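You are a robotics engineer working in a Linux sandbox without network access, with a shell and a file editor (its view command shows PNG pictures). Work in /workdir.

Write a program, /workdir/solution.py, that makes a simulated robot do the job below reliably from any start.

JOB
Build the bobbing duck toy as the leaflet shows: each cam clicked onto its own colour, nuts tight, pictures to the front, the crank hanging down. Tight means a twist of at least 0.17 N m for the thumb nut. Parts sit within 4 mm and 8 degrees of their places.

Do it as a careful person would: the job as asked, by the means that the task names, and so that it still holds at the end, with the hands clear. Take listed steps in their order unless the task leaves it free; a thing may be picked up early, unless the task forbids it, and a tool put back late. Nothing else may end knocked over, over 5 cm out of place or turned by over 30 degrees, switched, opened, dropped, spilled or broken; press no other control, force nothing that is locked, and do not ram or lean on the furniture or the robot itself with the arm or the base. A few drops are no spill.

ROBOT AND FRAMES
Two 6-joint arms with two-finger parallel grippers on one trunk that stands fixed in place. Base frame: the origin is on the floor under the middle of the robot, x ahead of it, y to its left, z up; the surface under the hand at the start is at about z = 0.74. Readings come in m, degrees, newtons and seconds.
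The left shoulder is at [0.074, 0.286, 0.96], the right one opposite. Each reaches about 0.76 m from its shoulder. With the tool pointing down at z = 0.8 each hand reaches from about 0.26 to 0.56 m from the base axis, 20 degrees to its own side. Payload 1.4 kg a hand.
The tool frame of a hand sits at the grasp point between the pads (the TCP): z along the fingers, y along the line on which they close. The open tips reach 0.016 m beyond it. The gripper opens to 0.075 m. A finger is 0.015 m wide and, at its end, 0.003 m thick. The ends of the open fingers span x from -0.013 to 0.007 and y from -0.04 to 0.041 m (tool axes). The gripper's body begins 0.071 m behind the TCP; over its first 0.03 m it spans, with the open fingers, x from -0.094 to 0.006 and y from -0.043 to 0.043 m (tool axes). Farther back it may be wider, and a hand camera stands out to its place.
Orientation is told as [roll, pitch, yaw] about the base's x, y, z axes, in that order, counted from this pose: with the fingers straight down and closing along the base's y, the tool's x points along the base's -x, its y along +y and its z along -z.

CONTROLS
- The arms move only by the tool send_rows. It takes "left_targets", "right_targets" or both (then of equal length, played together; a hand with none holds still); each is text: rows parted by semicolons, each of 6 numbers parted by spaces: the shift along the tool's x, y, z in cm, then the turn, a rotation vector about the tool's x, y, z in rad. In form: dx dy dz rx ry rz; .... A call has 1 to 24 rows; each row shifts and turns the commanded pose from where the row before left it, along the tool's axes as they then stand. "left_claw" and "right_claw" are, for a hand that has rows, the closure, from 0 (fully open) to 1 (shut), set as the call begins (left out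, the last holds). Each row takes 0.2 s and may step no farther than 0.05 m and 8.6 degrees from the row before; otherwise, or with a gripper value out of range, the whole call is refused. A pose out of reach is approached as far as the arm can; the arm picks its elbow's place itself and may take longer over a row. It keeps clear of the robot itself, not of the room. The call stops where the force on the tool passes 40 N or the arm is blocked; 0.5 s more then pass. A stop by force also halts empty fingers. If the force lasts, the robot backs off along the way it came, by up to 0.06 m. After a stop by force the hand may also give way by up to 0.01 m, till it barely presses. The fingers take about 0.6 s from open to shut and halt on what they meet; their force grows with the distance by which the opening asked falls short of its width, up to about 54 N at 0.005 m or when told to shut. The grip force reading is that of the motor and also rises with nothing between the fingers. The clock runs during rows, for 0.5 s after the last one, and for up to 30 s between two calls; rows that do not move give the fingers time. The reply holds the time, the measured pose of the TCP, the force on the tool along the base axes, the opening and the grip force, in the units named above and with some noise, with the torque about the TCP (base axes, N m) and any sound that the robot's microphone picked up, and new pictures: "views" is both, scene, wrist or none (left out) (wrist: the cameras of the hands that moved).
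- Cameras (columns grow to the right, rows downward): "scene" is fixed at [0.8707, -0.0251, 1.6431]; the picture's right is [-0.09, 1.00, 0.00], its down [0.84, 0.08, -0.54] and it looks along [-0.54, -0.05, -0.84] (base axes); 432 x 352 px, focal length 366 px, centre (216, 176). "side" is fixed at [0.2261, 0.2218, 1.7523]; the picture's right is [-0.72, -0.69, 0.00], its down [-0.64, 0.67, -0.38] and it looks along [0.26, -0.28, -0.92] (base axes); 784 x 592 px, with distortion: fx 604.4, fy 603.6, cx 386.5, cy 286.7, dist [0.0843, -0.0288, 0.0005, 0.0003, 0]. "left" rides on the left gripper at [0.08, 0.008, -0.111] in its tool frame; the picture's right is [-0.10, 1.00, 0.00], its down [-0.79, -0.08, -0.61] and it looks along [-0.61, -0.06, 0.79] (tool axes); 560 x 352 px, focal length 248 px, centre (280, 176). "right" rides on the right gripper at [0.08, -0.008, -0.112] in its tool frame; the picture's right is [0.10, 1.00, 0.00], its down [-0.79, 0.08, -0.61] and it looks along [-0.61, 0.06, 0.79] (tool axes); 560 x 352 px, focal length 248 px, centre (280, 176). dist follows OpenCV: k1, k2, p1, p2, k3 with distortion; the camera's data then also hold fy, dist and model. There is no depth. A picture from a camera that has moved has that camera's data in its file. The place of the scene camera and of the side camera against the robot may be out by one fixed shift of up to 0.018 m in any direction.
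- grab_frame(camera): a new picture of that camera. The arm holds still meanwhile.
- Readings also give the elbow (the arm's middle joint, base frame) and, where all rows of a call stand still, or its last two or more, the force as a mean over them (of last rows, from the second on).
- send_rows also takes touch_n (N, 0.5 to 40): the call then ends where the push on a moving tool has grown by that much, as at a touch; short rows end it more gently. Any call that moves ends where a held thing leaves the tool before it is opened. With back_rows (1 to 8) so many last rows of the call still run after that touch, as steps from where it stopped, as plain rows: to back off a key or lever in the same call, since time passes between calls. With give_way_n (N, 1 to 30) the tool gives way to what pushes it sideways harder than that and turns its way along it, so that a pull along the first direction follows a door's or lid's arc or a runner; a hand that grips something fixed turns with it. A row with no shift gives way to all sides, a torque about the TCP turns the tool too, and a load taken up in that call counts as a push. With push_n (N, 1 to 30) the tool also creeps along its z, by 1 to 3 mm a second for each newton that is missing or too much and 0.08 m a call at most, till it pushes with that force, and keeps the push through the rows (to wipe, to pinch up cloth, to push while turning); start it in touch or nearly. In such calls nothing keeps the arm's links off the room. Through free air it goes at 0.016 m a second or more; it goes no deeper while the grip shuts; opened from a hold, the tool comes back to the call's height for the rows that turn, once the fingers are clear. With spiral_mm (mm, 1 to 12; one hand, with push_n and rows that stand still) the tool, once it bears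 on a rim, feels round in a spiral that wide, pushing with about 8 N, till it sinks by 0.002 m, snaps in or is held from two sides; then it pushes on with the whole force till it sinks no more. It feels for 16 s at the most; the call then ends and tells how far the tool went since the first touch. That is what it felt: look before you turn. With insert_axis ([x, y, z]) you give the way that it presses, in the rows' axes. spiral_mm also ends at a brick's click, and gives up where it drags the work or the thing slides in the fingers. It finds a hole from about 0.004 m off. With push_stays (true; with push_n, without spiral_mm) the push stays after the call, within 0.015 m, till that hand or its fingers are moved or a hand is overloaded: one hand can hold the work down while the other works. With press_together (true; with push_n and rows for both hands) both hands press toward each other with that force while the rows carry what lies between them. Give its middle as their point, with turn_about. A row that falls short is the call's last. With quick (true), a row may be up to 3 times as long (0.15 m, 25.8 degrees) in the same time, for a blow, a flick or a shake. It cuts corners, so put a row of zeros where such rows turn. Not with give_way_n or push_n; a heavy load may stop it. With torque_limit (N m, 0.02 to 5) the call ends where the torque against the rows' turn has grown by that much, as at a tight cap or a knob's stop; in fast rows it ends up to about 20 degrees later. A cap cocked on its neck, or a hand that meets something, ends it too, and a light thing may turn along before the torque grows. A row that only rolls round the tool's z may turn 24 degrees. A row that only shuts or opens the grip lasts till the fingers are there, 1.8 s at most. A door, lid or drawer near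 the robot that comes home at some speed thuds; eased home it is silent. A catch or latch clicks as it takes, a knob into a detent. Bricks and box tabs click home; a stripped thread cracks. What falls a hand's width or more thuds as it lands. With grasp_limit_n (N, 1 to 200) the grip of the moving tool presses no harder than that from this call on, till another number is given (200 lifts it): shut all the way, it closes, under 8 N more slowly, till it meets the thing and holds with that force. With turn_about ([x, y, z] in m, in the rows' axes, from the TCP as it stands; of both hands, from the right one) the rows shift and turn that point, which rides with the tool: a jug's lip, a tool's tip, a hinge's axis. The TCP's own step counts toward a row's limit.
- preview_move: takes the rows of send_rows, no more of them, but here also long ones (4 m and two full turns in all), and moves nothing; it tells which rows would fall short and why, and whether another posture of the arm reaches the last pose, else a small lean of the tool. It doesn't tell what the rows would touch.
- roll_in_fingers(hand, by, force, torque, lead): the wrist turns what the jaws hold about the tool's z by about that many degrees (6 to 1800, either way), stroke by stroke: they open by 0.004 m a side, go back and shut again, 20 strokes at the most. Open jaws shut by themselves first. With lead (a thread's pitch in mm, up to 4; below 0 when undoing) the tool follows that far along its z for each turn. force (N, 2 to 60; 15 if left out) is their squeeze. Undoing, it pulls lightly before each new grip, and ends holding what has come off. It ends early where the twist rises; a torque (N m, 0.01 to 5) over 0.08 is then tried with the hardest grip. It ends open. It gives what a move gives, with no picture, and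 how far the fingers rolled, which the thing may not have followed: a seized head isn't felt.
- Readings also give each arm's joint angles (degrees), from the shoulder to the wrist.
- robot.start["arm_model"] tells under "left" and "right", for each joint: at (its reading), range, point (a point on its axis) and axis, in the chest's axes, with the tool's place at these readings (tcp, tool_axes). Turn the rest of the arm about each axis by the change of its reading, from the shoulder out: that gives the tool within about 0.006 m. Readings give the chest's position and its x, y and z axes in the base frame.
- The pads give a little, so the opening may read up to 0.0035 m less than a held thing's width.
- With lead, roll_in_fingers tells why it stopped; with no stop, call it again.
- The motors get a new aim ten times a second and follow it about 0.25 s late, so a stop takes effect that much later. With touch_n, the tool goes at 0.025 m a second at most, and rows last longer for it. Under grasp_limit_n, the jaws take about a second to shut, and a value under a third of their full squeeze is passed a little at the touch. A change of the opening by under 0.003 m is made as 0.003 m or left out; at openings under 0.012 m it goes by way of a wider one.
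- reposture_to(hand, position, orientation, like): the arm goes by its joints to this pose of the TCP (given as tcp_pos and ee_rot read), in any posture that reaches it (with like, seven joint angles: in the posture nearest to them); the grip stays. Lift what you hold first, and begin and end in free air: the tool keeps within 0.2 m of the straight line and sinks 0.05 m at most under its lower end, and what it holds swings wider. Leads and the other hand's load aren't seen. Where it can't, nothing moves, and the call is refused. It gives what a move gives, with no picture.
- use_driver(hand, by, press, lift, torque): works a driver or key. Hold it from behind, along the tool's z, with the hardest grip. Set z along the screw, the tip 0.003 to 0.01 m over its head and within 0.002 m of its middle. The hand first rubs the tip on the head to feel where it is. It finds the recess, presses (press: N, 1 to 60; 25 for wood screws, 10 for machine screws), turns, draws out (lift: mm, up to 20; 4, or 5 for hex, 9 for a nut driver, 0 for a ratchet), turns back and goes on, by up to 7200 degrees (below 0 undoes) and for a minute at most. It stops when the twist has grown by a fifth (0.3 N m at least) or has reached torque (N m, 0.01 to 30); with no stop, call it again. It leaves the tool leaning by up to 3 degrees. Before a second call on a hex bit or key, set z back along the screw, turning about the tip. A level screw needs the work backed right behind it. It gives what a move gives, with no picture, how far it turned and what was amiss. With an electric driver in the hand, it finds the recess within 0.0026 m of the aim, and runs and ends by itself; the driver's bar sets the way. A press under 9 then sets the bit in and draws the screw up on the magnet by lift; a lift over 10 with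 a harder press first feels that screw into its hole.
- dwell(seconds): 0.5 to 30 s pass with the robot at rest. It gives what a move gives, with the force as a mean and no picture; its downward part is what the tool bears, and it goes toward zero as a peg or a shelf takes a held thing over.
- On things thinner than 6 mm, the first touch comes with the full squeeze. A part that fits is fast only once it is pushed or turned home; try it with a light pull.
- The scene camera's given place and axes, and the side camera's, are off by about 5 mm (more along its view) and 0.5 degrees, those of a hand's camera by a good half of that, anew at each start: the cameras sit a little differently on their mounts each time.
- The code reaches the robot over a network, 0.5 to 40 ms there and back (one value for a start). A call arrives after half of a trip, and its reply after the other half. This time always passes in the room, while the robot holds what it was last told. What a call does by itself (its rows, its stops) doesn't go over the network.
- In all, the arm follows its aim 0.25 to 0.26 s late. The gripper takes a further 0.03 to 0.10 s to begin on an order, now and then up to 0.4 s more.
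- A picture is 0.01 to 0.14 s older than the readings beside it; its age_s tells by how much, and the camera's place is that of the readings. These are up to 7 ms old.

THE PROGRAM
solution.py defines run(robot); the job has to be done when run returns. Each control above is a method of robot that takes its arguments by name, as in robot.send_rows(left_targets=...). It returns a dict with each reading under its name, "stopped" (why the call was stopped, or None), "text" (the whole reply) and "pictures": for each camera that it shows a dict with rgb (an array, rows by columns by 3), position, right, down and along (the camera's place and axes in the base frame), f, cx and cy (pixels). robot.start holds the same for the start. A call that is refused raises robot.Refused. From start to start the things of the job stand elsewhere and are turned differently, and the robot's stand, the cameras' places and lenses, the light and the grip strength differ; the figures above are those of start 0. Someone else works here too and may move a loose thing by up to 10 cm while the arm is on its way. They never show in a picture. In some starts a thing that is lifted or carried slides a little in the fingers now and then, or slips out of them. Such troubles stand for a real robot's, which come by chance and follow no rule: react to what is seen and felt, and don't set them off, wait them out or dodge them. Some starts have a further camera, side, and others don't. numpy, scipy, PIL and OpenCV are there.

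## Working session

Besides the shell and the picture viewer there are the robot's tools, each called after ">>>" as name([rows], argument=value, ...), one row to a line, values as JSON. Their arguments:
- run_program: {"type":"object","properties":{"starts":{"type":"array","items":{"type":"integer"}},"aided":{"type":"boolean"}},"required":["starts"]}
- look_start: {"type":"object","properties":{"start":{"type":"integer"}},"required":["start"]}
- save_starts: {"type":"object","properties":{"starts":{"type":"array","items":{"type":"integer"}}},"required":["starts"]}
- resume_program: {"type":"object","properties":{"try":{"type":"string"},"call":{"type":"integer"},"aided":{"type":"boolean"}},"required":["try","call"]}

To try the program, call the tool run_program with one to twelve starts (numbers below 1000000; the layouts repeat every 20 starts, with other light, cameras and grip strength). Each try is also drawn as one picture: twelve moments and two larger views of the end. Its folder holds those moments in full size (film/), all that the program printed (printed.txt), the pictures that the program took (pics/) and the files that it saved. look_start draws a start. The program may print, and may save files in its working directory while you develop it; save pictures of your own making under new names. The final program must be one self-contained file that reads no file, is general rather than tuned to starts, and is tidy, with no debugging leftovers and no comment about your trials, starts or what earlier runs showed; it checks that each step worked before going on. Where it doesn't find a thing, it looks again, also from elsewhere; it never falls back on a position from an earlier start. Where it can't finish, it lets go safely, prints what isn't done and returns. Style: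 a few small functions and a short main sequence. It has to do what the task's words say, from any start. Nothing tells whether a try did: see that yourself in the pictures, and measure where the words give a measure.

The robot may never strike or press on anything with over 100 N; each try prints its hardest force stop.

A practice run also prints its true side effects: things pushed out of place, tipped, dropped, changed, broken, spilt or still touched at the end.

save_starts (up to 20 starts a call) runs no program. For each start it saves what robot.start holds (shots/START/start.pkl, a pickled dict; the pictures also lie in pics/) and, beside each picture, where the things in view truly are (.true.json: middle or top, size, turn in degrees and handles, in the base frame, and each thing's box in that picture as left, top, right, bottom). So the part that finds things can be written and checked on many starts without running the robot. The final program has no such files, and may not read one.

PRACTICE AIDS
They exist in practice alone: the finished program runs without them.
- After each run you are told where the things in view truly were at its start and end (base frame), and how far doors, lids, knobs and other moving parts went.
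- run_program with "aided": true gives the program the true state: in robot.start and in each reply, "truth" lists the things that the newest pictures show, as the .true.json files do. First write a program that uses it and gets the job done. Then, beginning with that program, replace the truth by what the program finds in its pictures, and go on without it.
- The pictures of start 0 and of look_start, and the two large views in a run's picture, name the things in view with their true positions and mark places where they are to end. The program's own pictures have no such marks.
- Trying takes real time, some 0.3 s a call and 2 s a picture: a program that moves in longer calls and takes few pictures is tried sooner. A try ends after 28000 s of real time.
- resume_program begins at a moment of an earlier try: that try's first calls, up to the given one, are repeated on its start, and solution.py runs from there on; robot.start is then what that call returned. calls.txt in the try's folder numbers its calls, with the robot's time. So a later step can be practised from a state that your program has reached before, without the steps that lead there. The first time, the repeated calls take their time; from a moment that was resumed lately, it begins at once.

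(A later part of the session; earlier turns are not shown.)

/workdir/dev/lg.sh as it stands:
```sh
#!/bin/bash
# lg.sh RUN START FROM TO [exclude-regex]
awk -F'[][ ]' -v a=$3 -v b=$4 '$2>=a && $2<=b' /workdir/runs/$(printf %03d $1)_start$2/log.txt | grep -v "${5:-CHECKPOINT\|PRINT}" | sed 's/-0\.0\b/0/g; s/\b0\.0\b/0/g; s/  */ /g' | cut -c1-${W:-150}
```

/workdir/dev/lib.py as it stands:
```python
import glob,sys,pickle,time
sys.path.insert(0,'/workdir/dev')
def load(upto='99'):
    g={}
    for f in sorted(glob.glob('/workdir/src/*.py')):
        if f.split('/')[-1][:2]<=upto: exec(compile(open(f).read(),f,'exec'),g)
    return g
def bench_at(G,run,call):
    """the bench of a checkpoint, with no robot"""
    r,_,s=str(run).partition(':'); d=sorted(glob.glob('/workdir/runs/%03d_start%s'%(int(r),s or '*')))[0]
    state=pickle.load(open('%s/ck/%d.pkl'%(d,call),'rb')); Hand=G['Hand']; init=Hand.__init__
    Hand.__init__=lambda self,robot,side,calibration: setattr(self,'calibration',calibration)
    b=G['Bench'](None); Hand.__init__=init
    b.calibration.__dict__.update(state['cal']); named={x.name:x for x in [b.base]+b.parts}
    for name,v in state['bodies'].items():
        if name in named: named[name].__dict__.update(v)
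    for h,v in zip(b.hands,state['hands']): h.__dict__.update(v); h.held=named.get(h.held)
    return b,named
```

```bash
cd /workdir; W=170 dev/lg.sh 38 24 305 372 | head -70
```

```text
[305 529] press 8 ((0, 1.5, 0),) (-1.0 1.4 7.9 | 1.0 -0.2 0.2) -> (-1.3 0.9 -0.6 | 0.7 1.0 0.1) [0.8, 0, 7.1]
[305 529] slide_in -> True (-1.3 0.9 -0.6 | 0.7 1.0 0.1)
[309 533] LOOK 57 r (0.1 0.2 -0.2 | 0 -0.1 0.1) 0.88/584 0.88/128 0.96/89 base(0.2 -1.2 0 | 0 0 -0.1) 
[309 533] fit pond deck ok 0.90/417 (1.4 0.8 -0.1 | -0.1 -0.1 -0.1) s3
[309 533] DONE pond deck (-0.1 1.3 0.2 | 0.5 1.0 0)
[309 533] take left nut right w25 lean 0 leeway 22
[313 547] LOOK 58 r (1.6 -1.5 0.1 | -0.3 -0.2 -0.1) 0.97/642 0.89/54 0.00/0 
[313 547] fit left nut ok 0.93/63 (0.2 -0.1 0 | 0 0 -0.2) s0
[315 549] LOOK 59 r (0.5 0.1 0.1 | 0 0 0.1) 0.96/627 0.90/31 0.00/0 
[315 549] fit left nut ok 0.84/72 (-0.1 -0.1 0 | 0 0 0) s0
[320 555] take -> width 23.2/23.2 grasp off (0.2 0 0.7 | 0 0.1 0)
[320 555] put left nut -> base (16.0 80.0 110.0 | 0 0 -150.0)
[324 568] LOOK 60 r (-1.6 -1.9 -0.7 | -0.2 0.4 0) 0.81/681 0.96/300 0.73/83 base(0.2 1.2 0 | 0 0 -0.1) 
[324 568] fit left nut NO 0.47/50 (0 0 0 | 0 0 0) s0
[324 568] fit left nut ok 0.69/46 (-1.2 1.3 -3.5 | -1.6 -1.6 0) s1
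[324 568] TROUBLE the left nut has slid in the fingers
[324 568] put left nut -> base (16.0 80.0 110.0 | 0 0 -150.0)
[326 573] LOOK 61 r (0 -0.1 0.2 | 0 0 0) 0.80/655 0.97/290 0.82/89 
[326 573] fit left nut NO 0.59/46 (0 0 0 | 0 0 0) s0
[326 573] fit left nut NO 0.59/46 (0 0 0 | 0 0 0) s0
[328 577] LOOK 62 r (-0.1 0 0.2 | 0 0 0) 0.79/636 0.91/326 0.95/81 
[328 577] fit left nut ok 0.69/46 (-0.1 0 -0.1 | 0 0 0) s0
[328 577] slide_in [0. 0.] from (-0.2 -0.3 10.4 | 0 0.1 -0.3)
[331 581] press 4 ((0, 0, 0),) (-0.1 -0.1 4.3 | 0 0 -0.3) -> (0.1 -0.2 4.3 | -0.2 0.3 -0.6) [-2.5, -1.8, 5.9]
[332 582] press 4 ((0, 1.5, 0),) (0.1 -0.2 4.3 | -0.2 0.3 -0.6) -> (0.1 -0.2 4.3 | -0.6 1.4 -0.8) [0.4, 0.8, 6.2]
[333 583] press 4 ((0, -1.5, 0),) (0.1 -0.2 4.3 | -0.6 1.4 -0.8) -> (0.4 -0.4 4.1 | -0.5 0.3 -1.0) [-3.7, -4.9, 4.1]
[334 584] press 4 ((1.5, 0, 0),) (0.4 -0.4 4.1 | -0.5 0.3 -1.0) -> (0.2 -0.3 4.3 | 0.1 0.1 -1.3) [-2.6, -2.8, 3.7]
[335 586] press 4 ((-1.5, 0, 0),) (0.2 -0.3 4.3 | 0.1 0.1 -1.3) -> (0 -0.1 4.4 | -0.6 0.3 -1.4) [1.1, 2.9, 6.6]
[335 586] slide_in -> False (0 -0.1 4.4 | -0.6 0.3 -1.4)
[337 588] LOOK 63 r (0 -0.2 -0.5 | -0.1 0 0) 0.79/619 0.96/287 0.93/81 
[337 588] fit left nut ok 0.69/46 (-0.1 0 0 | 0 0 0) s0
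[343 593] slide_in [0. 0.] from (0.3 1.2 7.3 | 0.1 -0.2 -0.1)
[346 596] press 4 ((0, 0, 0),) (-1.2 0 3.9 | -0.1 0.3 0) -> (-1.3 -0.1 4.1 | -0.1 0.3 0) [0.7, 1.3, 6.5]
[347 598] press 4 ((0, 1.5, 0),) (-1.3 -0.1 4.1 | -0.1 0.3 0) -> (-1.4 0.5 4.1 | -0.2 1.3 -0.3) [1.5, 2.4, 7.4]
[348 599] press 4 ((0, -1.5, 0),) (-1.4 0.5 4.1 | -0.2 1.3 -0.3) -> (-1.3 0.5 3.8 | 0.1 0.4 -0.2) [-3.8, -3.6, 4.0]
[349 600] press 4 ((1.5, 0, 0),) (-1.3 0.5 3.8 | 0.1 0.4 -0.2) -> (-1.6 0.3 4.1 | 0.9 0.3 -0.5) [1.1, 3.4, 6.9]
[350 601] press 4 ((-1.5, 0, 0),) (-1.6 0.3 4.1 | 0.9 0.3 -0.5) -> (-1.7 0.6 3.8 | -0.1 0.2 -0.7) [1.2, 2.7, 7.9]
[350 601] slide_in -> False (-1.7 0.6 3.8 | -0.1 0.2 -0.7)
[352 603] LOOK 64 r (-0.1 0.1 0 | 0 0 0) 0.77/629 0.96/301 0.89/83 
[352 603] fit left nut ok 0.69/46 (-0.1 0 0 | 0 0 0) s0
[358 608] slide_in [0. 0.] from (0.3 1.0 9.5 | 0.1 -0.2 -0.1)
[361 612] press 4 ((0, 0, 0),) (-2.0 -0.4 3.9 | 0 0.4 0) -> (-2.2 -0.3 3.8 | 0 0.5 -0.1) [-0.3, -0.7, 5.1]
[362 613] press 4 ((0, 1.5, 0),) (-2.2 -0.3 3.8 | 0 0.5 -0.1) -> (-2.6 0.1 4.2 | -0.2 1.7 -0.2) [4.0, 5.1, 6.6]
[363 614] press 4 ((0, -1.5, 0),) (-2.6 0.1 4.2 | -0.2 1.7 -0.2) -> (-2.2 0.3 3.6 | 0.2 0.6 -0.2) [-2.7, -2.9, 3.8]
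[364 616] press 4 ((1.5, 0, 0),) (-2.2 0.3 3.6 | 0.2 0.6 -0.2) -> (-2.5 0 3.9 | 0.8 0.8 -0.4) [-2.8, -3.5, 3.7]
[365 617] press 4 ((-1.5, 0, 0),) (-2.5 0 3.9 | 0.8 0.8 -0.4) -> (-2.8 0.5 4.2 | 0.4 1.2 -0.6) [0.7, 2.4, 7.3]
[365 617] slide_in -> False (-2.8 0.5 4.2 | 0.4 1.2 -0.6)
[367 619] LOOK 65 r (0 -0.3 0 | 0 0 0) 0.81/617 0.96/292 0.94/84 
[367 619] fit left nut ok 0.73/46 (-0.1 0 0 | 0 0 0) s0
[369 621] slide_in [0. 0.8] from (-0.8 -1.1 10.3 | -0.1 0.1 0.2)
[372 625] press 4 ((0, 0, 0),) (-0.4 -0.9 3.8 | -0.1 0.3 -0.1) -> (-0.6 -1.0 3.8 | -0.1 0.3 0) [-2.1, -1.9, 6.1]
```

```bash
cd /workdir; python3 dev/lk.py 38:24 60 "left nut"; cp tmp/a.png tmp/b.png;  python3 dev/lk.py 38:24 60 100 20 460 352 1.2; python3 -c "
import cv2,numpy as np
a=cv2.imread('/workdir/tmp/a.png');b=cv2.imread('/workdir/tmp/b.png');b=cv2.resize(b,None,fx=a.shape[1]/b.shape[1],fy=a.shape[1]/b.shape[1],interpolation=cv2.INTER_AREA);cv2.imwrite('/workdir/tmp/a.png',np.vstack([a,b]))"
```

```text
(no output)
```

View /workdir/tmp/a.png

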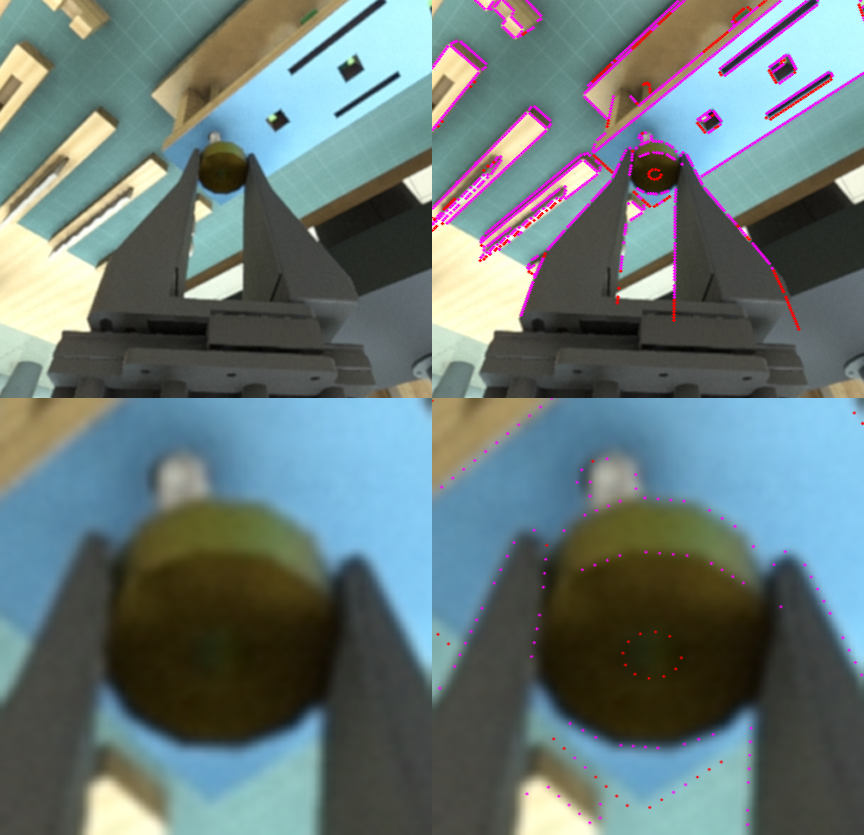

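```bash
cd /workdir; W=150 dev/lg.sh 38 32 213 242 | head -30; echo; W=150 dev/lg.sh 38 34 160 215 | head -48
```

```text
[213 354] LOOK 37 r (-0.2 0.4 -0.4 | 0 0 0.1) 0.99/656 1.00/165 0.00/0 
[213 354] fit red cam ok 0.92/68 (-0.4 0.3 0 | -0.1 0 0.2) s0
[213 354] NOT HOME red cam (33.5 -309.2 -50.2 | 89.9 0.2 0.1)
[213 354] take red cam right w36 lean 40 leeway 19
[216 370] LOOK 38 r (1.3 0.1 -1.2 | -0.3 -0.1 0) 0.98/804 1.00/130 0.00/0 
[216 370] fit red cam ok 0.93/68 (-0.1 -0.3 0 | 0 0 0.3) s0
[218 373] LOOK 39 r (0.1 0 0 | -0.1 0 0.1) 0.97/778 0.98/165 0.00/0 
[218 373] fit red cam ok 0.94/73 (0.1 0.1 0 | 0 0 -0.3) s0
[224 379] take -> width 34.5/34.5 grasp off (0.2 0 1.0 | 0 -0.1 0)
[224 379] put red cam -> mat (124.0 -1.0 8.4 | 0 0 180.0)
[227 388] LOOK 40 r (-2.6 -0.1 0 | -0.1 0.8 -0.2) 0.82/170 0.94/130 0.97/244 base(1.9 -0.3 -0.1 | 0 0 0.7) 
[227 388] fit red cam ok 0.79/19 (0 0 0.1 | 0 0.1 0) s0
[229 390] LOOK 41 r (0.6 -0.4 0.2 | 0 -0.1 -0.1) 0.67/246 1.00/104 0.95/244 base(1.5 0 0 | 0 0 1.0) 
[229 390] fit red cam NO 0.00/0 (0 0 0 | 0 0 0) s0
[229 390] fit red cam NO 0.00/0 (0 0 0 | 0 0 0) s0
[229 390] fit red cam NO 0.00/0 (0 0 0 | 0 0 0) s0
[229 390] fit red cam NO 0.00/0 (0 0 0 | 0 0 0) s0
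[229 390] fit red cam NO 0.00/0 (0 0 0 | 0 0 0) s0
[229 390] fit red cam NO 0.00/0 (0 0 0 | 0 0 0) s0
[229 390] fit red cam NO 0.00/0 (0 0 0 | 0 0 0) s0
[229 390] fit red cam NO 0.00/0 (0 0 0 | 0 0 0) s0
[229 390] fit red cam NO 0.00/0 (0 0 0 | 0 0 0) s0
[229 390] fit red cam NO 0.00/0 (0 0 0 | 0 0 0) s0
[229 390] fit red cam NO 0.00/0 (0 0 0 | 0 0 0) s0
[229 390] fit red cam NO 0.00/0 (0 0 0 | 0 0 0) s0
[229 390] fit red cam NO 0.00/0 (0 0 0 | 0 0 0) s0
[229 390] fit red cam NO 0.00/0 (0 0 0 | 0 0 0) s0
[229 390] fit red cam NO 0.00/0 (0 0 0 | 0 0 0) s0
[229 390] fit red cam NO 0.00/0 (0 0 0 | 0 0 0) s0
[229 390] fit red cam NO 0.00/0 (0 0 0 | 0 0 0) s0

[160 271] hook_on -> True (0.2 -0.2 6.1 | 0.1 -0.1 -0.4)
[160 271] slide_in [0. 0.] from (0.2 -0.2 6.1 | 0.1 -0.1 -0.4)
[162 274] press 3 ((0, 0, 0),) (-0.1 0.6 -0.2 | 0.2 -0.3 -0.2) -> (0.2 0.8 -0.1 | 0.3 -0.3 -0.1) [2.4, 2.3, 2.8]
[162 274] slide_in -> True (0.2 0.8 -0.1 | 0.3 -0.3 -0.1)
[164 276] SOUND ['heard: snap']
[164 276] press 14 () (0.5 0.1 0.6 | -0.2 0 -0.1) -> (0.4 0.2 -2.1 | 0 -0.1 -0.1) [1.3, 1.6, 14.0]
[168 281] LOOK 31 r (0.3 -0.5 -0.7 | -0.1 0 -0.2) 0.97/398 0.70/90 0.97/276 
[168 281] fit crank shaft ok 0.92/150 (0.8 -0.8 0 | 0 0.2 0.1) s2
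[168 281] turn 2.6
[168 281] fit crank shaft ok 0.93/141 (0.1 -0.2 0 | 0 -0.3 0.1) s0
[168 281] fit green cam ok 0.92/54 (-0.1 -0.2 -0.6 | 0.2 0 -0.1) s1
[168 281] DONE green cam (1.0 -1.4 0.7 | 0.2 2.2 0)
[168 281] take red cam right w36 lean 40 leeway 31
[172 304] LOOK 32 r (0.6 -1.5 1.1 | 0 0 0) 0.97/386 0.97/151 0.00/0 
[172 304] fit red cam ok 0.71/65 (-1.0 -0.6 0 | 0 -0.1 0.3) s1
[175 307] LOOK 33 r (-0.1 0 0.4 | -0.1 0.1 0) 0.95/285 0.97/131 0.00/0 
[175 307] fit red cam ok 0.68/71 (-0.5 -0.1 0 | 0 -0.1 0.4) s0
[179 312] take -> width 33.6/33.6 grasp off (0.2 0 0.6 | 0 0 0)
[179 312] put red cam -> mat (42.0 -310.9 9.1 | 10.0 0 0)
[182 320] LOOK 34 r (0.5 0.6 -2.4 | 0.4 -0.5 -0.1) 0.98/758 1.00/129 0.00/0 
[182 320] fit red cam ok 0.71/51 (0.1 0.2 -0.1 | -0.1 0.6 0) s1
[184 322] LOOK 35 r (0.5 0.4 0.4 | 0.1 -0.1 0.1) 0.99/735 1.00/145 0.00/0 
[184 322] fit red cam ok 0.70/51 (0 0.3 -0.1 | 0 0.6 0) s1
[190 327] slide_in [0. 0.] from (0 0.3 5.6 | -0.6 0.1 0.1)
[192 330] press 2 () (0.1 -0.7 5.1 | -1.1 0.3 0.1) -> (0.3 -1.2 5.3 | -1.5 0.3 0.2) [-0.6, 0.2, 5.9]
[192 330] slide_in -> False (0.3 -1.2 5.3 | -1.5 0.3 0.2)
[194 331] LOOK 36 r (-0.8 0.2 0.1 | 0 0.2 0.1) 0.98/726 1.00/145 0.00/0 
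[194 331] fit red cam ok 0.68/52 (0 0.2 -0.1 | -0.1 0.6 0) s1
[200 336] slide_in [0. 0.] from (0.4 -1.1 6.0 | -1.4 0 0.4)
[202 338] press 2 () (0.8 -1.3 5.5 | -1.6 0.1 0.4) -> (0.7 -2.0 5.6 | -1.9 0 0.3) [-2.6, -0.7, 5.6]
[202 338] slide_in -> False (0.7 -2.0 5.6 | -1.9 0 0.3)
[204 340] LOOK 37 r (-0.1 -0.3 0.1 | 0 0 -0.1) 0.98/720 1.00/141 0.00/0 
[204 340] fit red cam ok 0.70/52 (0 0.2 -0.1 | 0 0.6 0) s1
[210 345] slide_in [0. 0.] from (1.0 -1.8 6.4 | -1.2 -0.2 0.2)
[212 347] press 2 () (0.5 -2.7 5.8 | -1.7 0.1 0.2) -> (1.2 -2.8 5.8 | -1.8 0 0.3) [-1.6, 0.8, 5.9]
[212 347] slide_in -> False (1.2 -2.8 5.8 | -1.8 0 0.3)
[214 349] LOOK 38 r (0.1 1.0 -0.3 | 0.1 0 0.1) 0.99/715 1.00/140 0.00/0 
[214 349] fit red cam ok 0.70/52 (0 0.2 -0.1 | -0.1 0.6 0) s1
```

```bash
cd /workdir; python3 dev/lk.py 38:34 33,35 "red cam"; cp tmp/a.png tmp/b.png;  python3 dev/lk.py 38:32 39,41 0 0 560 352 0.9; python3 -c "
import cv2,numpy as np
a=cv2.imread('/workdir/tmp/a.png');b=cv2.imread('/workdir/tmp/b.png');b=cv2.resize(b,None,fx=a.shape[1]/b.shape[1]*.7,fy=a.shape[1]/b.shape[1]*.7,interpolation=cv2.INTER_AREA);b=np.pad(b,((0,0),(0,a.shape[1]-b.shape[1]),(0,0)));cv2.imwrite('/workdir/tmp/a.png',np.vstack([a,b]))"; grep "search red cam " runs/038_start34/log.txt
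```

```text
[10 24]    search red cam (70.3 -350.2 6.0 | 69.7 -68.7 -68.7) 0.6s
[657 771]    search red cam (21.2 -310.7 23.9 | 8.3 179.6 0.0) 0.6s
```

View /workdir/tmp/a.png

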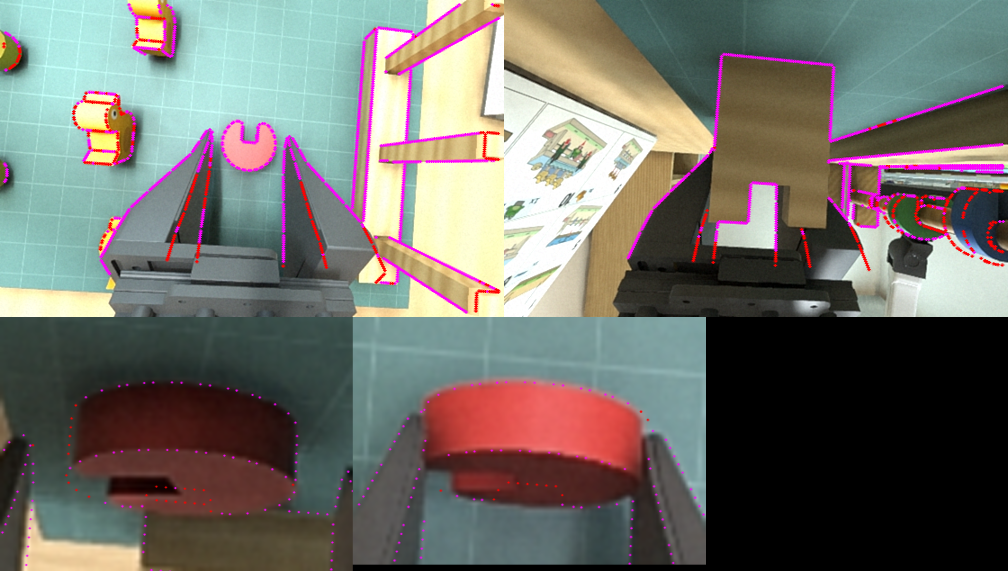

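```bash
cd /workdir; W=130 dev/lg.sh 38 28 690 790 | grep -v "fit green cam's rod ok" | head -60
```

```text
[692 1197] press 4 ((0, 0, 0),) (1.3 -1.1 30.3 | -0.7 -0.5 0.2) -> (1.3 -1.4 30.1 | -1.1 -0.7 0.2) [-0.1, 0.1, 8.9]
[693 1198] press 4 ((0, 1.5, 0),) (1.3 -1.4 30.1 | -1.1 -0.7 0.2) -> (1.8 -0.9 30.0 | -1.3 -0.1 0.5) [-4.3, -3.0, 6.8]
[694 1199] press 4 ((0, -1.5, 0),) (1.8 -0.9 30.0 | -1.3 -0.1 0.5) -> (1.4 -1.4 30.3 | -1.7 -1.5 0.5) [0.4, 0.1, 8.9]
[695 1200] press 4 ((1.5, 0, 0),) (1.4 -1.4 30.3 | -1.7 -1.5 0.5) -> (1.0 -1.1 30.0 | -1.1 -1.5 0.4) [-3.4, -2.0, 4.8]
[696 1201] press 4 ((-1.5, 0, 0),) (1.0 -1.1 30.0 | -1.1 -1.5 0.4) -> (1.7 -1.2 30.4 | -2.3 -2.1 0.2) [2.2, 1.2, 8.9]
[697 1202] press 8 ((0, 0, 0),) (1.7 -1.2 30.4 | -2.3 -2.1 0.2) -> (1.7 -1.3 29.7 | -2.9 -2.4 0.3) [-3.2, -2.1, 10.0]
[698 1204] press 8 ((0, 1.5, 0),) (1.7 -1.3 29.7 | -2.9 -2.4 0.3) -> (1.8 -1.4 29.6 | -3.2 -1.7 0.2) [-3.2, -3.0, 9.6]
[699 1205] press 8 ((0, -1.5, 0),) (1.8 -1.4 29.6 | -3.2 -1.7 0.2) -> (1.5 -2.1 29.9 | -3.8 -3.2 0.3) [-0.1, 0.5, 12.4]
[700 1206] press 8 ((1.5, 0, 0),) (1.5 -2.1 29.9 | -3.8 -3.2 0.3) -> (1.1 -2.1 29.4 | -3.4 -3.4 0.1) [-3.3, -1.5, 9.5]
[701 1207] press 8 ((-1.5, 0, 0),) (1.1 -2.1 29.4 | -3.4 -3.4 0.1) -> (1.6 -1.7 29.7 | -4.9 -4.3 0.2) [0.3, 0, 13.3]
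[701 1207] slide_in -> False (1.6 -1.7 29.7 | -4.9 -4.3 0.2)
[703 1209] LOOK 106 r (0 -0.2 0.2 | 0 0 0) 0.98/384 0.97/390 1.00/105 
[703 1209] fit pond deck ok 0.97/361 (-0.7 0.6 -0.1 | 0 -0.1 0.2) s2
[709 1214] slide_in [0. 0.8] from (1.7 -0.2 35.6 | 0 -0.1 0.1)
[712 1218] press 4 ((0, 0, 0),) (1.5 0 30.6 | -0.5 -0.5 0.1) -> (1.6 -0.1 30.8 | -0.7 -0.6 0.1) [1.2, 0.8, 8.7]
[713 1219] press 4 ((0, 1.5, 0),) (1.6 -0.1 30.8 | -0.7 -0.6 0.1) -> (1.9 0.1 30.5 | -0.7 -0.1 0.4) [-2.6, -2.7, 5.6]
[714 1220] press 4 ((0, -1.5, 0),) (1.9 0.1 30.5 | -0.7 -0.1 0.4) -> (1.7 -0.1 30.6 | -1.1 -1.5 0.3) [-1.2, -1.7, 5.4]
[715 1222] press 4 ((1.5, 0, 0),) (1.7 -0.1 30.6 | -1.1 -1.5 0.3) -> (1.5 -0.4 30.6 | -0.5 -1.5 0.4) [-3.4, -0.7, 4.3]
[716 1223] press 4 ((-1.5, 0, 0),) (1.5 -0.4 30.6 | -0.5 -1.5 0.4) -> (2.0 -0.5 30.6 | -2.0 -2.2 0.6) [1.6, 0.7, 8.3]
[717 1224] press 8 ((0, 0, 0),) (2.0 -0.5 30.6 | -2.0 -2.2 0.6) -> (1.7 -0.6 30.3 | -2.3 -2.4 0.7) [-2.6, -1.8, 11.2]
[718 1225] press 8 ((0, 1.5, 0),) (1.7 -0.6 30.3 | -2.3 -2.4 0.7) -> (2.0 -0.1 29.8 | -2.3 -1.9 0.9) [-1.8, -3.8, 8.9]
[719 1226] press 8 ((0, -1.5, 0),) (2.0 -0.1 29.8 | -2.3 -1.9 0.9) -> (1.3 -1.0 30.5 | -2.8 -2.9 0.9) [0.7, 1.1, 12.6]
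[720 1227] press 8 ((1.5, 0, 0),) (1.3 -1.0 30.5 | -2.8 -2.9 0.9) -> (1.3 -0.6 29.9 | -2.2 -2.8 0.8) [-3.7, -2.3, 8.8]
[721 1228] press 8 ((-1.5, 0, 0),) (1.3 -0.6 29.9 | -2.2 -2.8 0.8) -> (2.2 -0.5 30.3 | -3.5 -3.4 0.8) [0.6, 0.3, 12.4]
[721 1228] slide_in -> False (2.2 -0.5 30.3 | -3.5 -3.4 0.8)
[723 1230] LOOK 107 r (0.3 -0.3 0 | 0 0 -0.1) 0.99/413 0.98/393 0.99/122 
[723 1230] fit pond deck ok 0.97/362 (-0.7 0.6 0 | 0 -0.1 0.1) s2
[727 1234] slide_in [-0. -0.8] from (-0.6 -0.2 38.3 | -0.1 -0.1 -0.1)
[730 1238] press 4 ((0, 0, 0),) (0 -1.3 31.1 | -0.7 -0.5 0) -> (0.1 -1.9 30.5 | -1.1 -0.7 0.1) [1.1, -0.3, 8.0]
[731 1239] press 4 ((0, 1.5, 0),) (0.1 -1.9 30.5 | -1.1 -0.7 0.1) -> (0.9 -1.0 30.4 | -1.1 -0.2 0.4) [-1.5, -1.1, 6.4]
[732 1240] press 4 ((0, -1.5, 0),) (0.9 -1.0 30.4 | -1.1 -0.2 0.4) -> (0.7 -1.2 30.2 | -1.5 -1.2 0.4) [-1.2, -0.3, 7.3]
[733 1241] press 4 ((1.5, 0, 0),) (0.7 -1.2 30.2 | -1.5 -1.2 0.4) -> (0.6 -1.3 30.0 | -1.3 -1.1 0.3) [-3.5, -2.0, 5.1]
[734 1242] press 4 ((-1.5, 0, 0),) (0.6 -1.3 30.0 | -1.3 -1.1 0.3) -> (1.1 -1.4 30.6 | -2.9 -1.9 0.5) [1.6, 1.4, 9.3]
[735 1244] press 8 ((0, 0, 0),) (1.1 -1.4 30.6 | -2.9 -1.9 0.5) -> (1.2 -1.5 29.9 | -3.3 -2.2 0.5) [1.3, 0.3, 12.2]
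[736 1245] press 8 ((0, 1.5, 0),) (1.2 -1.5 29.9 | -3.3 -2.2 0.5) -> (1.3 -1.4 29.6 | -3.7 -1.3 0.5) [-2.7, -2.7, 9.7]
[737 1246] press 8 ((0, -1.5, 0),) (1.3 -1.4 29.6 | -3.7 -1.3 0.5) -> (0.8 -1.9 29.8 | -4.3 -2.5 0.5) [-1.8, -0.5, 12.4]
[738 1247] press 8 ((1.5, 0, 0),) (0.8 -1.9 29.8 | -4.3 -2.5 0.5) -> (1.1 -1.6 29.7 | -3.5 -2.5 0.7) [-2.7, -1.5, 9.1]
[739 1248] press 8 ((-1.5, 0, 0),) (1.1 -1.6 29.7 | -3.5 -2.5 0.7) -> (1.5 -1.8 29.8 | -5.1 -3.1 0.9) [0.3, 0.5, 12.9]
[739 1248] slide_in -> False (1.5 -1.8 29.8 | -5.1 -3.1 0.9)
[741 1250] LOOK 108 r (-0.1 0 0 | 0 0 0) 0.99/359 0.98/389 0.99/105 
[741 1250] fit pond deck ok 0.97/358 (-0.7 0.6 -0.1 | 0 -0.1 0.2) s2
[743 1252] slide_in [0.8 0. ] from (-0.6 -0.6 37.0 | 0.1 0.1 0.1)
[746 1256] press 4 ((0, 0, 0),) (0.5 -1.9 30.4 | -0.6 -0.5 0.2) -> (0.5 -2.1 30.3 | -1.0 -0.7 0.2) [-1.0, -0.6, 8.0]
[747 1258] press 4 ((0, 1.5, 0),) (0.5 -2.1 30.3 | -1.0 -0.7 0.2) -> (0.9 -2.1 30.3 | -1.3 -0.2 0.4) [-2.2, -1.9, 5.4]
[748 1259] press 4 ((0, -1.5, 0),) (0.9 -2.1 30.3 | -1.3 -0.2 0.4) -> (0.7 -2.3 30.8 | -1.7 -1.2 0.4) [0.7, 0.2, 8.4]
[749 1260] press 4 ((1.5, 0, 0),) (0.7 -2.3 30.8 | -1.7 -1.2 0.4) -> (0.3 -2.3 30.1 | -1.2 -1.2 0.8) [-3.7, -2.0, 4.8]
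[750 1261] press 4 ((-1.5, 0, 0),) (0.3 -2.3 30.1 | -1.2 -1.2 0.8) -> (1.0 -2.3 30.5 | -2.5 -1.8 0.9) [0.4, 0.9, 8.8]
[751 1262] press 8 ((0, 0, 0),) (1.0 -2.3 30.5 | -2.5 -1.8 0.9) -> (1.0 -2.4 30.1 | -3.1 -2.1 1.0) [0.6, 0.4, 12.0]
[752 1263] press 8 ((0, 1.5, 0),) (1.0 -2.4 30.1 | -3.1 -2.1 1.0) -> (1.1 -2.2 29.7 | -3.3 -1.6 1.1) [-3.4, -2.1, 9.1]
[753 1264] press 8 ((0, -1.5, 0),) (1.1 -2.2 29.7 | -3.3 -1.6 1.1) -> (1.0 -2.5 29.8 | -3.8 -2.8 1.1) [-0.6, 0.3, 12.8]
[754 1265] press 8 ((1.5, 0, 0),) (1.0 -2.5 29.8 | -3.8 -2.8 1.1) -> (0.7 -2.7 29.7 | -3.4 -2.8 1.4) [-3.1, -1.9, 9.9]
[755 1266] press 8 ((-1.5, 0, 0),) (0.7 -2.7 29.7 | -3.4 -2.8 1.4) -> (0.9 -2.5 30.0 | -5.0 -3.2 1.6) [-0.1, 0.4, 12.6]
[755 1266] slide_in -> False (0.9 -2.5 30.0 | -5.0 -3.2 1.6)
[757 1268] LOOK 109 r (-0.1 0.1 0 | 0 0 0) 0.99/371 0.98/388 1.00/83 
[757 1268] fit pond deck ok 0.97/368 (-0.5 0.6 0 | 0 -0.1 0.2) s2
[759 1271] slide_in [-0.8 0. ] from (0 0.9 36.7 | 0.1 0 0.2)
[762 1275] press 4 ((0, 0, 0),) (-0.1 0.5 30.9 | -0.6 -0.4 0.1) -> (0.1 0.1 30.8 | -1.0 -0.7 0) [0.4, 1.0, 9.5]
[763 1276] press 4 ((0, 1.5, 0),) (0.1 0.1 30.8 | -1.0 -0.7 0) -> (0 0.3 30.6 | -1.2 0.1 0.3) [-3.0, -2.1, 5.5]
[764 1277] press 4 ((0, -1.5, 0),) (0 0.3 30.6 | -1.2 0.1 0.3) -> (-0.2 0 30.9 | -1.5 -1.1 0.3) [1.6, 1.0, 8.5]
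[765 1278] press 4 ((1.5, 0, 0),) (-0.2 0 30.9 | -1.5 -1.1 0.3) -> (-0.5 -0.2 30.7 | -0.9 -0.9 0.3) [-3.2, -1.6, 5.5]
```

```bash
cd /workdir; W=130 dev/lg.sh 38 20 596 614 | head -30;  W=130 dev/lg.sh 38 21 805 820 | head -30
```

```text
[597 1031] LOOK 89 l (0 -0.2 0 | 0 0 -0.1) 0.94/415 0.96/75 1.00/22 
[597 1031] fit navy wave ok 0.86/88 (0.1 0 -0.1 | -0.1 0 -0.2) s1
[597 1031] fit pond deck ok 0.96/162 (-0.8 1.0 0 | 0 0 0.2) s2
[603 1036] slide_in [0. 0.] from (0.6 -0.3 15.7 | 0.1 0 0.2)
[606 1040] press 2 ((0, 0, 0),) (0.1 -0.2 -0.3 | -0.1 -0.1 -0.2) -> (0.3 0 -1.0 | -0.1 -0.2 0) [0, -0.9, 1.1]
[606 1040] slide_in -> True (0.3 0 -1.0 | -0.1 -0.2 0)
[613 1056] LOOK 90 r (0 0.4 -0.5 | 0 0.1 0) 0.95/254 0.99/342 0.67/21 base(-1.4 -0.2 0 | 0 0 -0.1) 
[613 1056] fit navy wave ok 0.91/122 (-0.2 -0.1 -2.1 | 0 -1.9 0.2) s2
[613 1056] NOT HOME navy wave (-0.8 0.9 -3.2 | -0.1 -2.0 0.5)
[613 1056] take navy wave right w4 lean 10 leeway 12
[805 1328] LOOK 128 l (-1.4 -0.1 -1.7 | 0.3 0.2 -0.2) 0.91/524 0.97/99 0.99/138 base(-0.2 -0.9 0 | 0 0 -0.1) 
[805 1328] fit right bulrush ok 0.77/47 (0.2 -0.4 0.1 | -0.1 -0.1 -0.1) s1
[809 1332] LOOK 129 l (-0.3 0.5 0.2 | 0.1 0 0) 0.93/506 0.94/82 1.00/139 
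[809 1332] fit right bulrush ok 0.84/46 (0.2 -0.3 0.1 | -0.1 -0.1 -0.1) s1
[812 1334] slide_in [0. 0.] from (0.4 -0.2 10.0 | 0 0 0)
[815 1338] press 2 ((0, 0, 0),) (0 -0.2 -2.5 | -0.1 -0.1 -0.2) -> (-0.2 0 -2.6 | 0 0 -0.2) [-2.5, 3.4, 0.3]
[815 1338] slide_in -> True (-0.2 0 -2.6 | 0 0 -0.2)
[819 1343] LOOK 130 l (0.5 0.2 -0.2 | 0 0 0.1) 0.92/606 0.98/113 0.99/124 
[819 1343] fit right bulrush ok 0.86/37 (0.5 0.5 -0.3 | -1.8 3.0 -0.2) s2
[819 1343] NOT HOME right bulrush (0.1 0 3.6 | -1.9 -0.1 -0.4)
[819 1343] take right bulrush left w4 lean 2 leeway 10
```

```bash
cd /workdir && ls && wc -l src/* && cp -r src tmp/src_038
```

```text
build.py
dev
exp
pics
runs
shots
solution.py
src
start0
tmp
    16 src/00_head.py
   132 src/10_geometry.py
   197 src/20_model.py
   103 src/30_vision.py
   105 src/31_edges.py
   153 src/32_fit.py
   135 src/35_search.py
   104 src/40_kinematics.py
   222 src/45_hand.py
    58 src/50_planning.py
   272 src/60_bench.py
   139 src/65_plans.py
   143 src/70_handling.py
   107 src/75_fastening.py
   132 src/90_main.py
  2018 total
```

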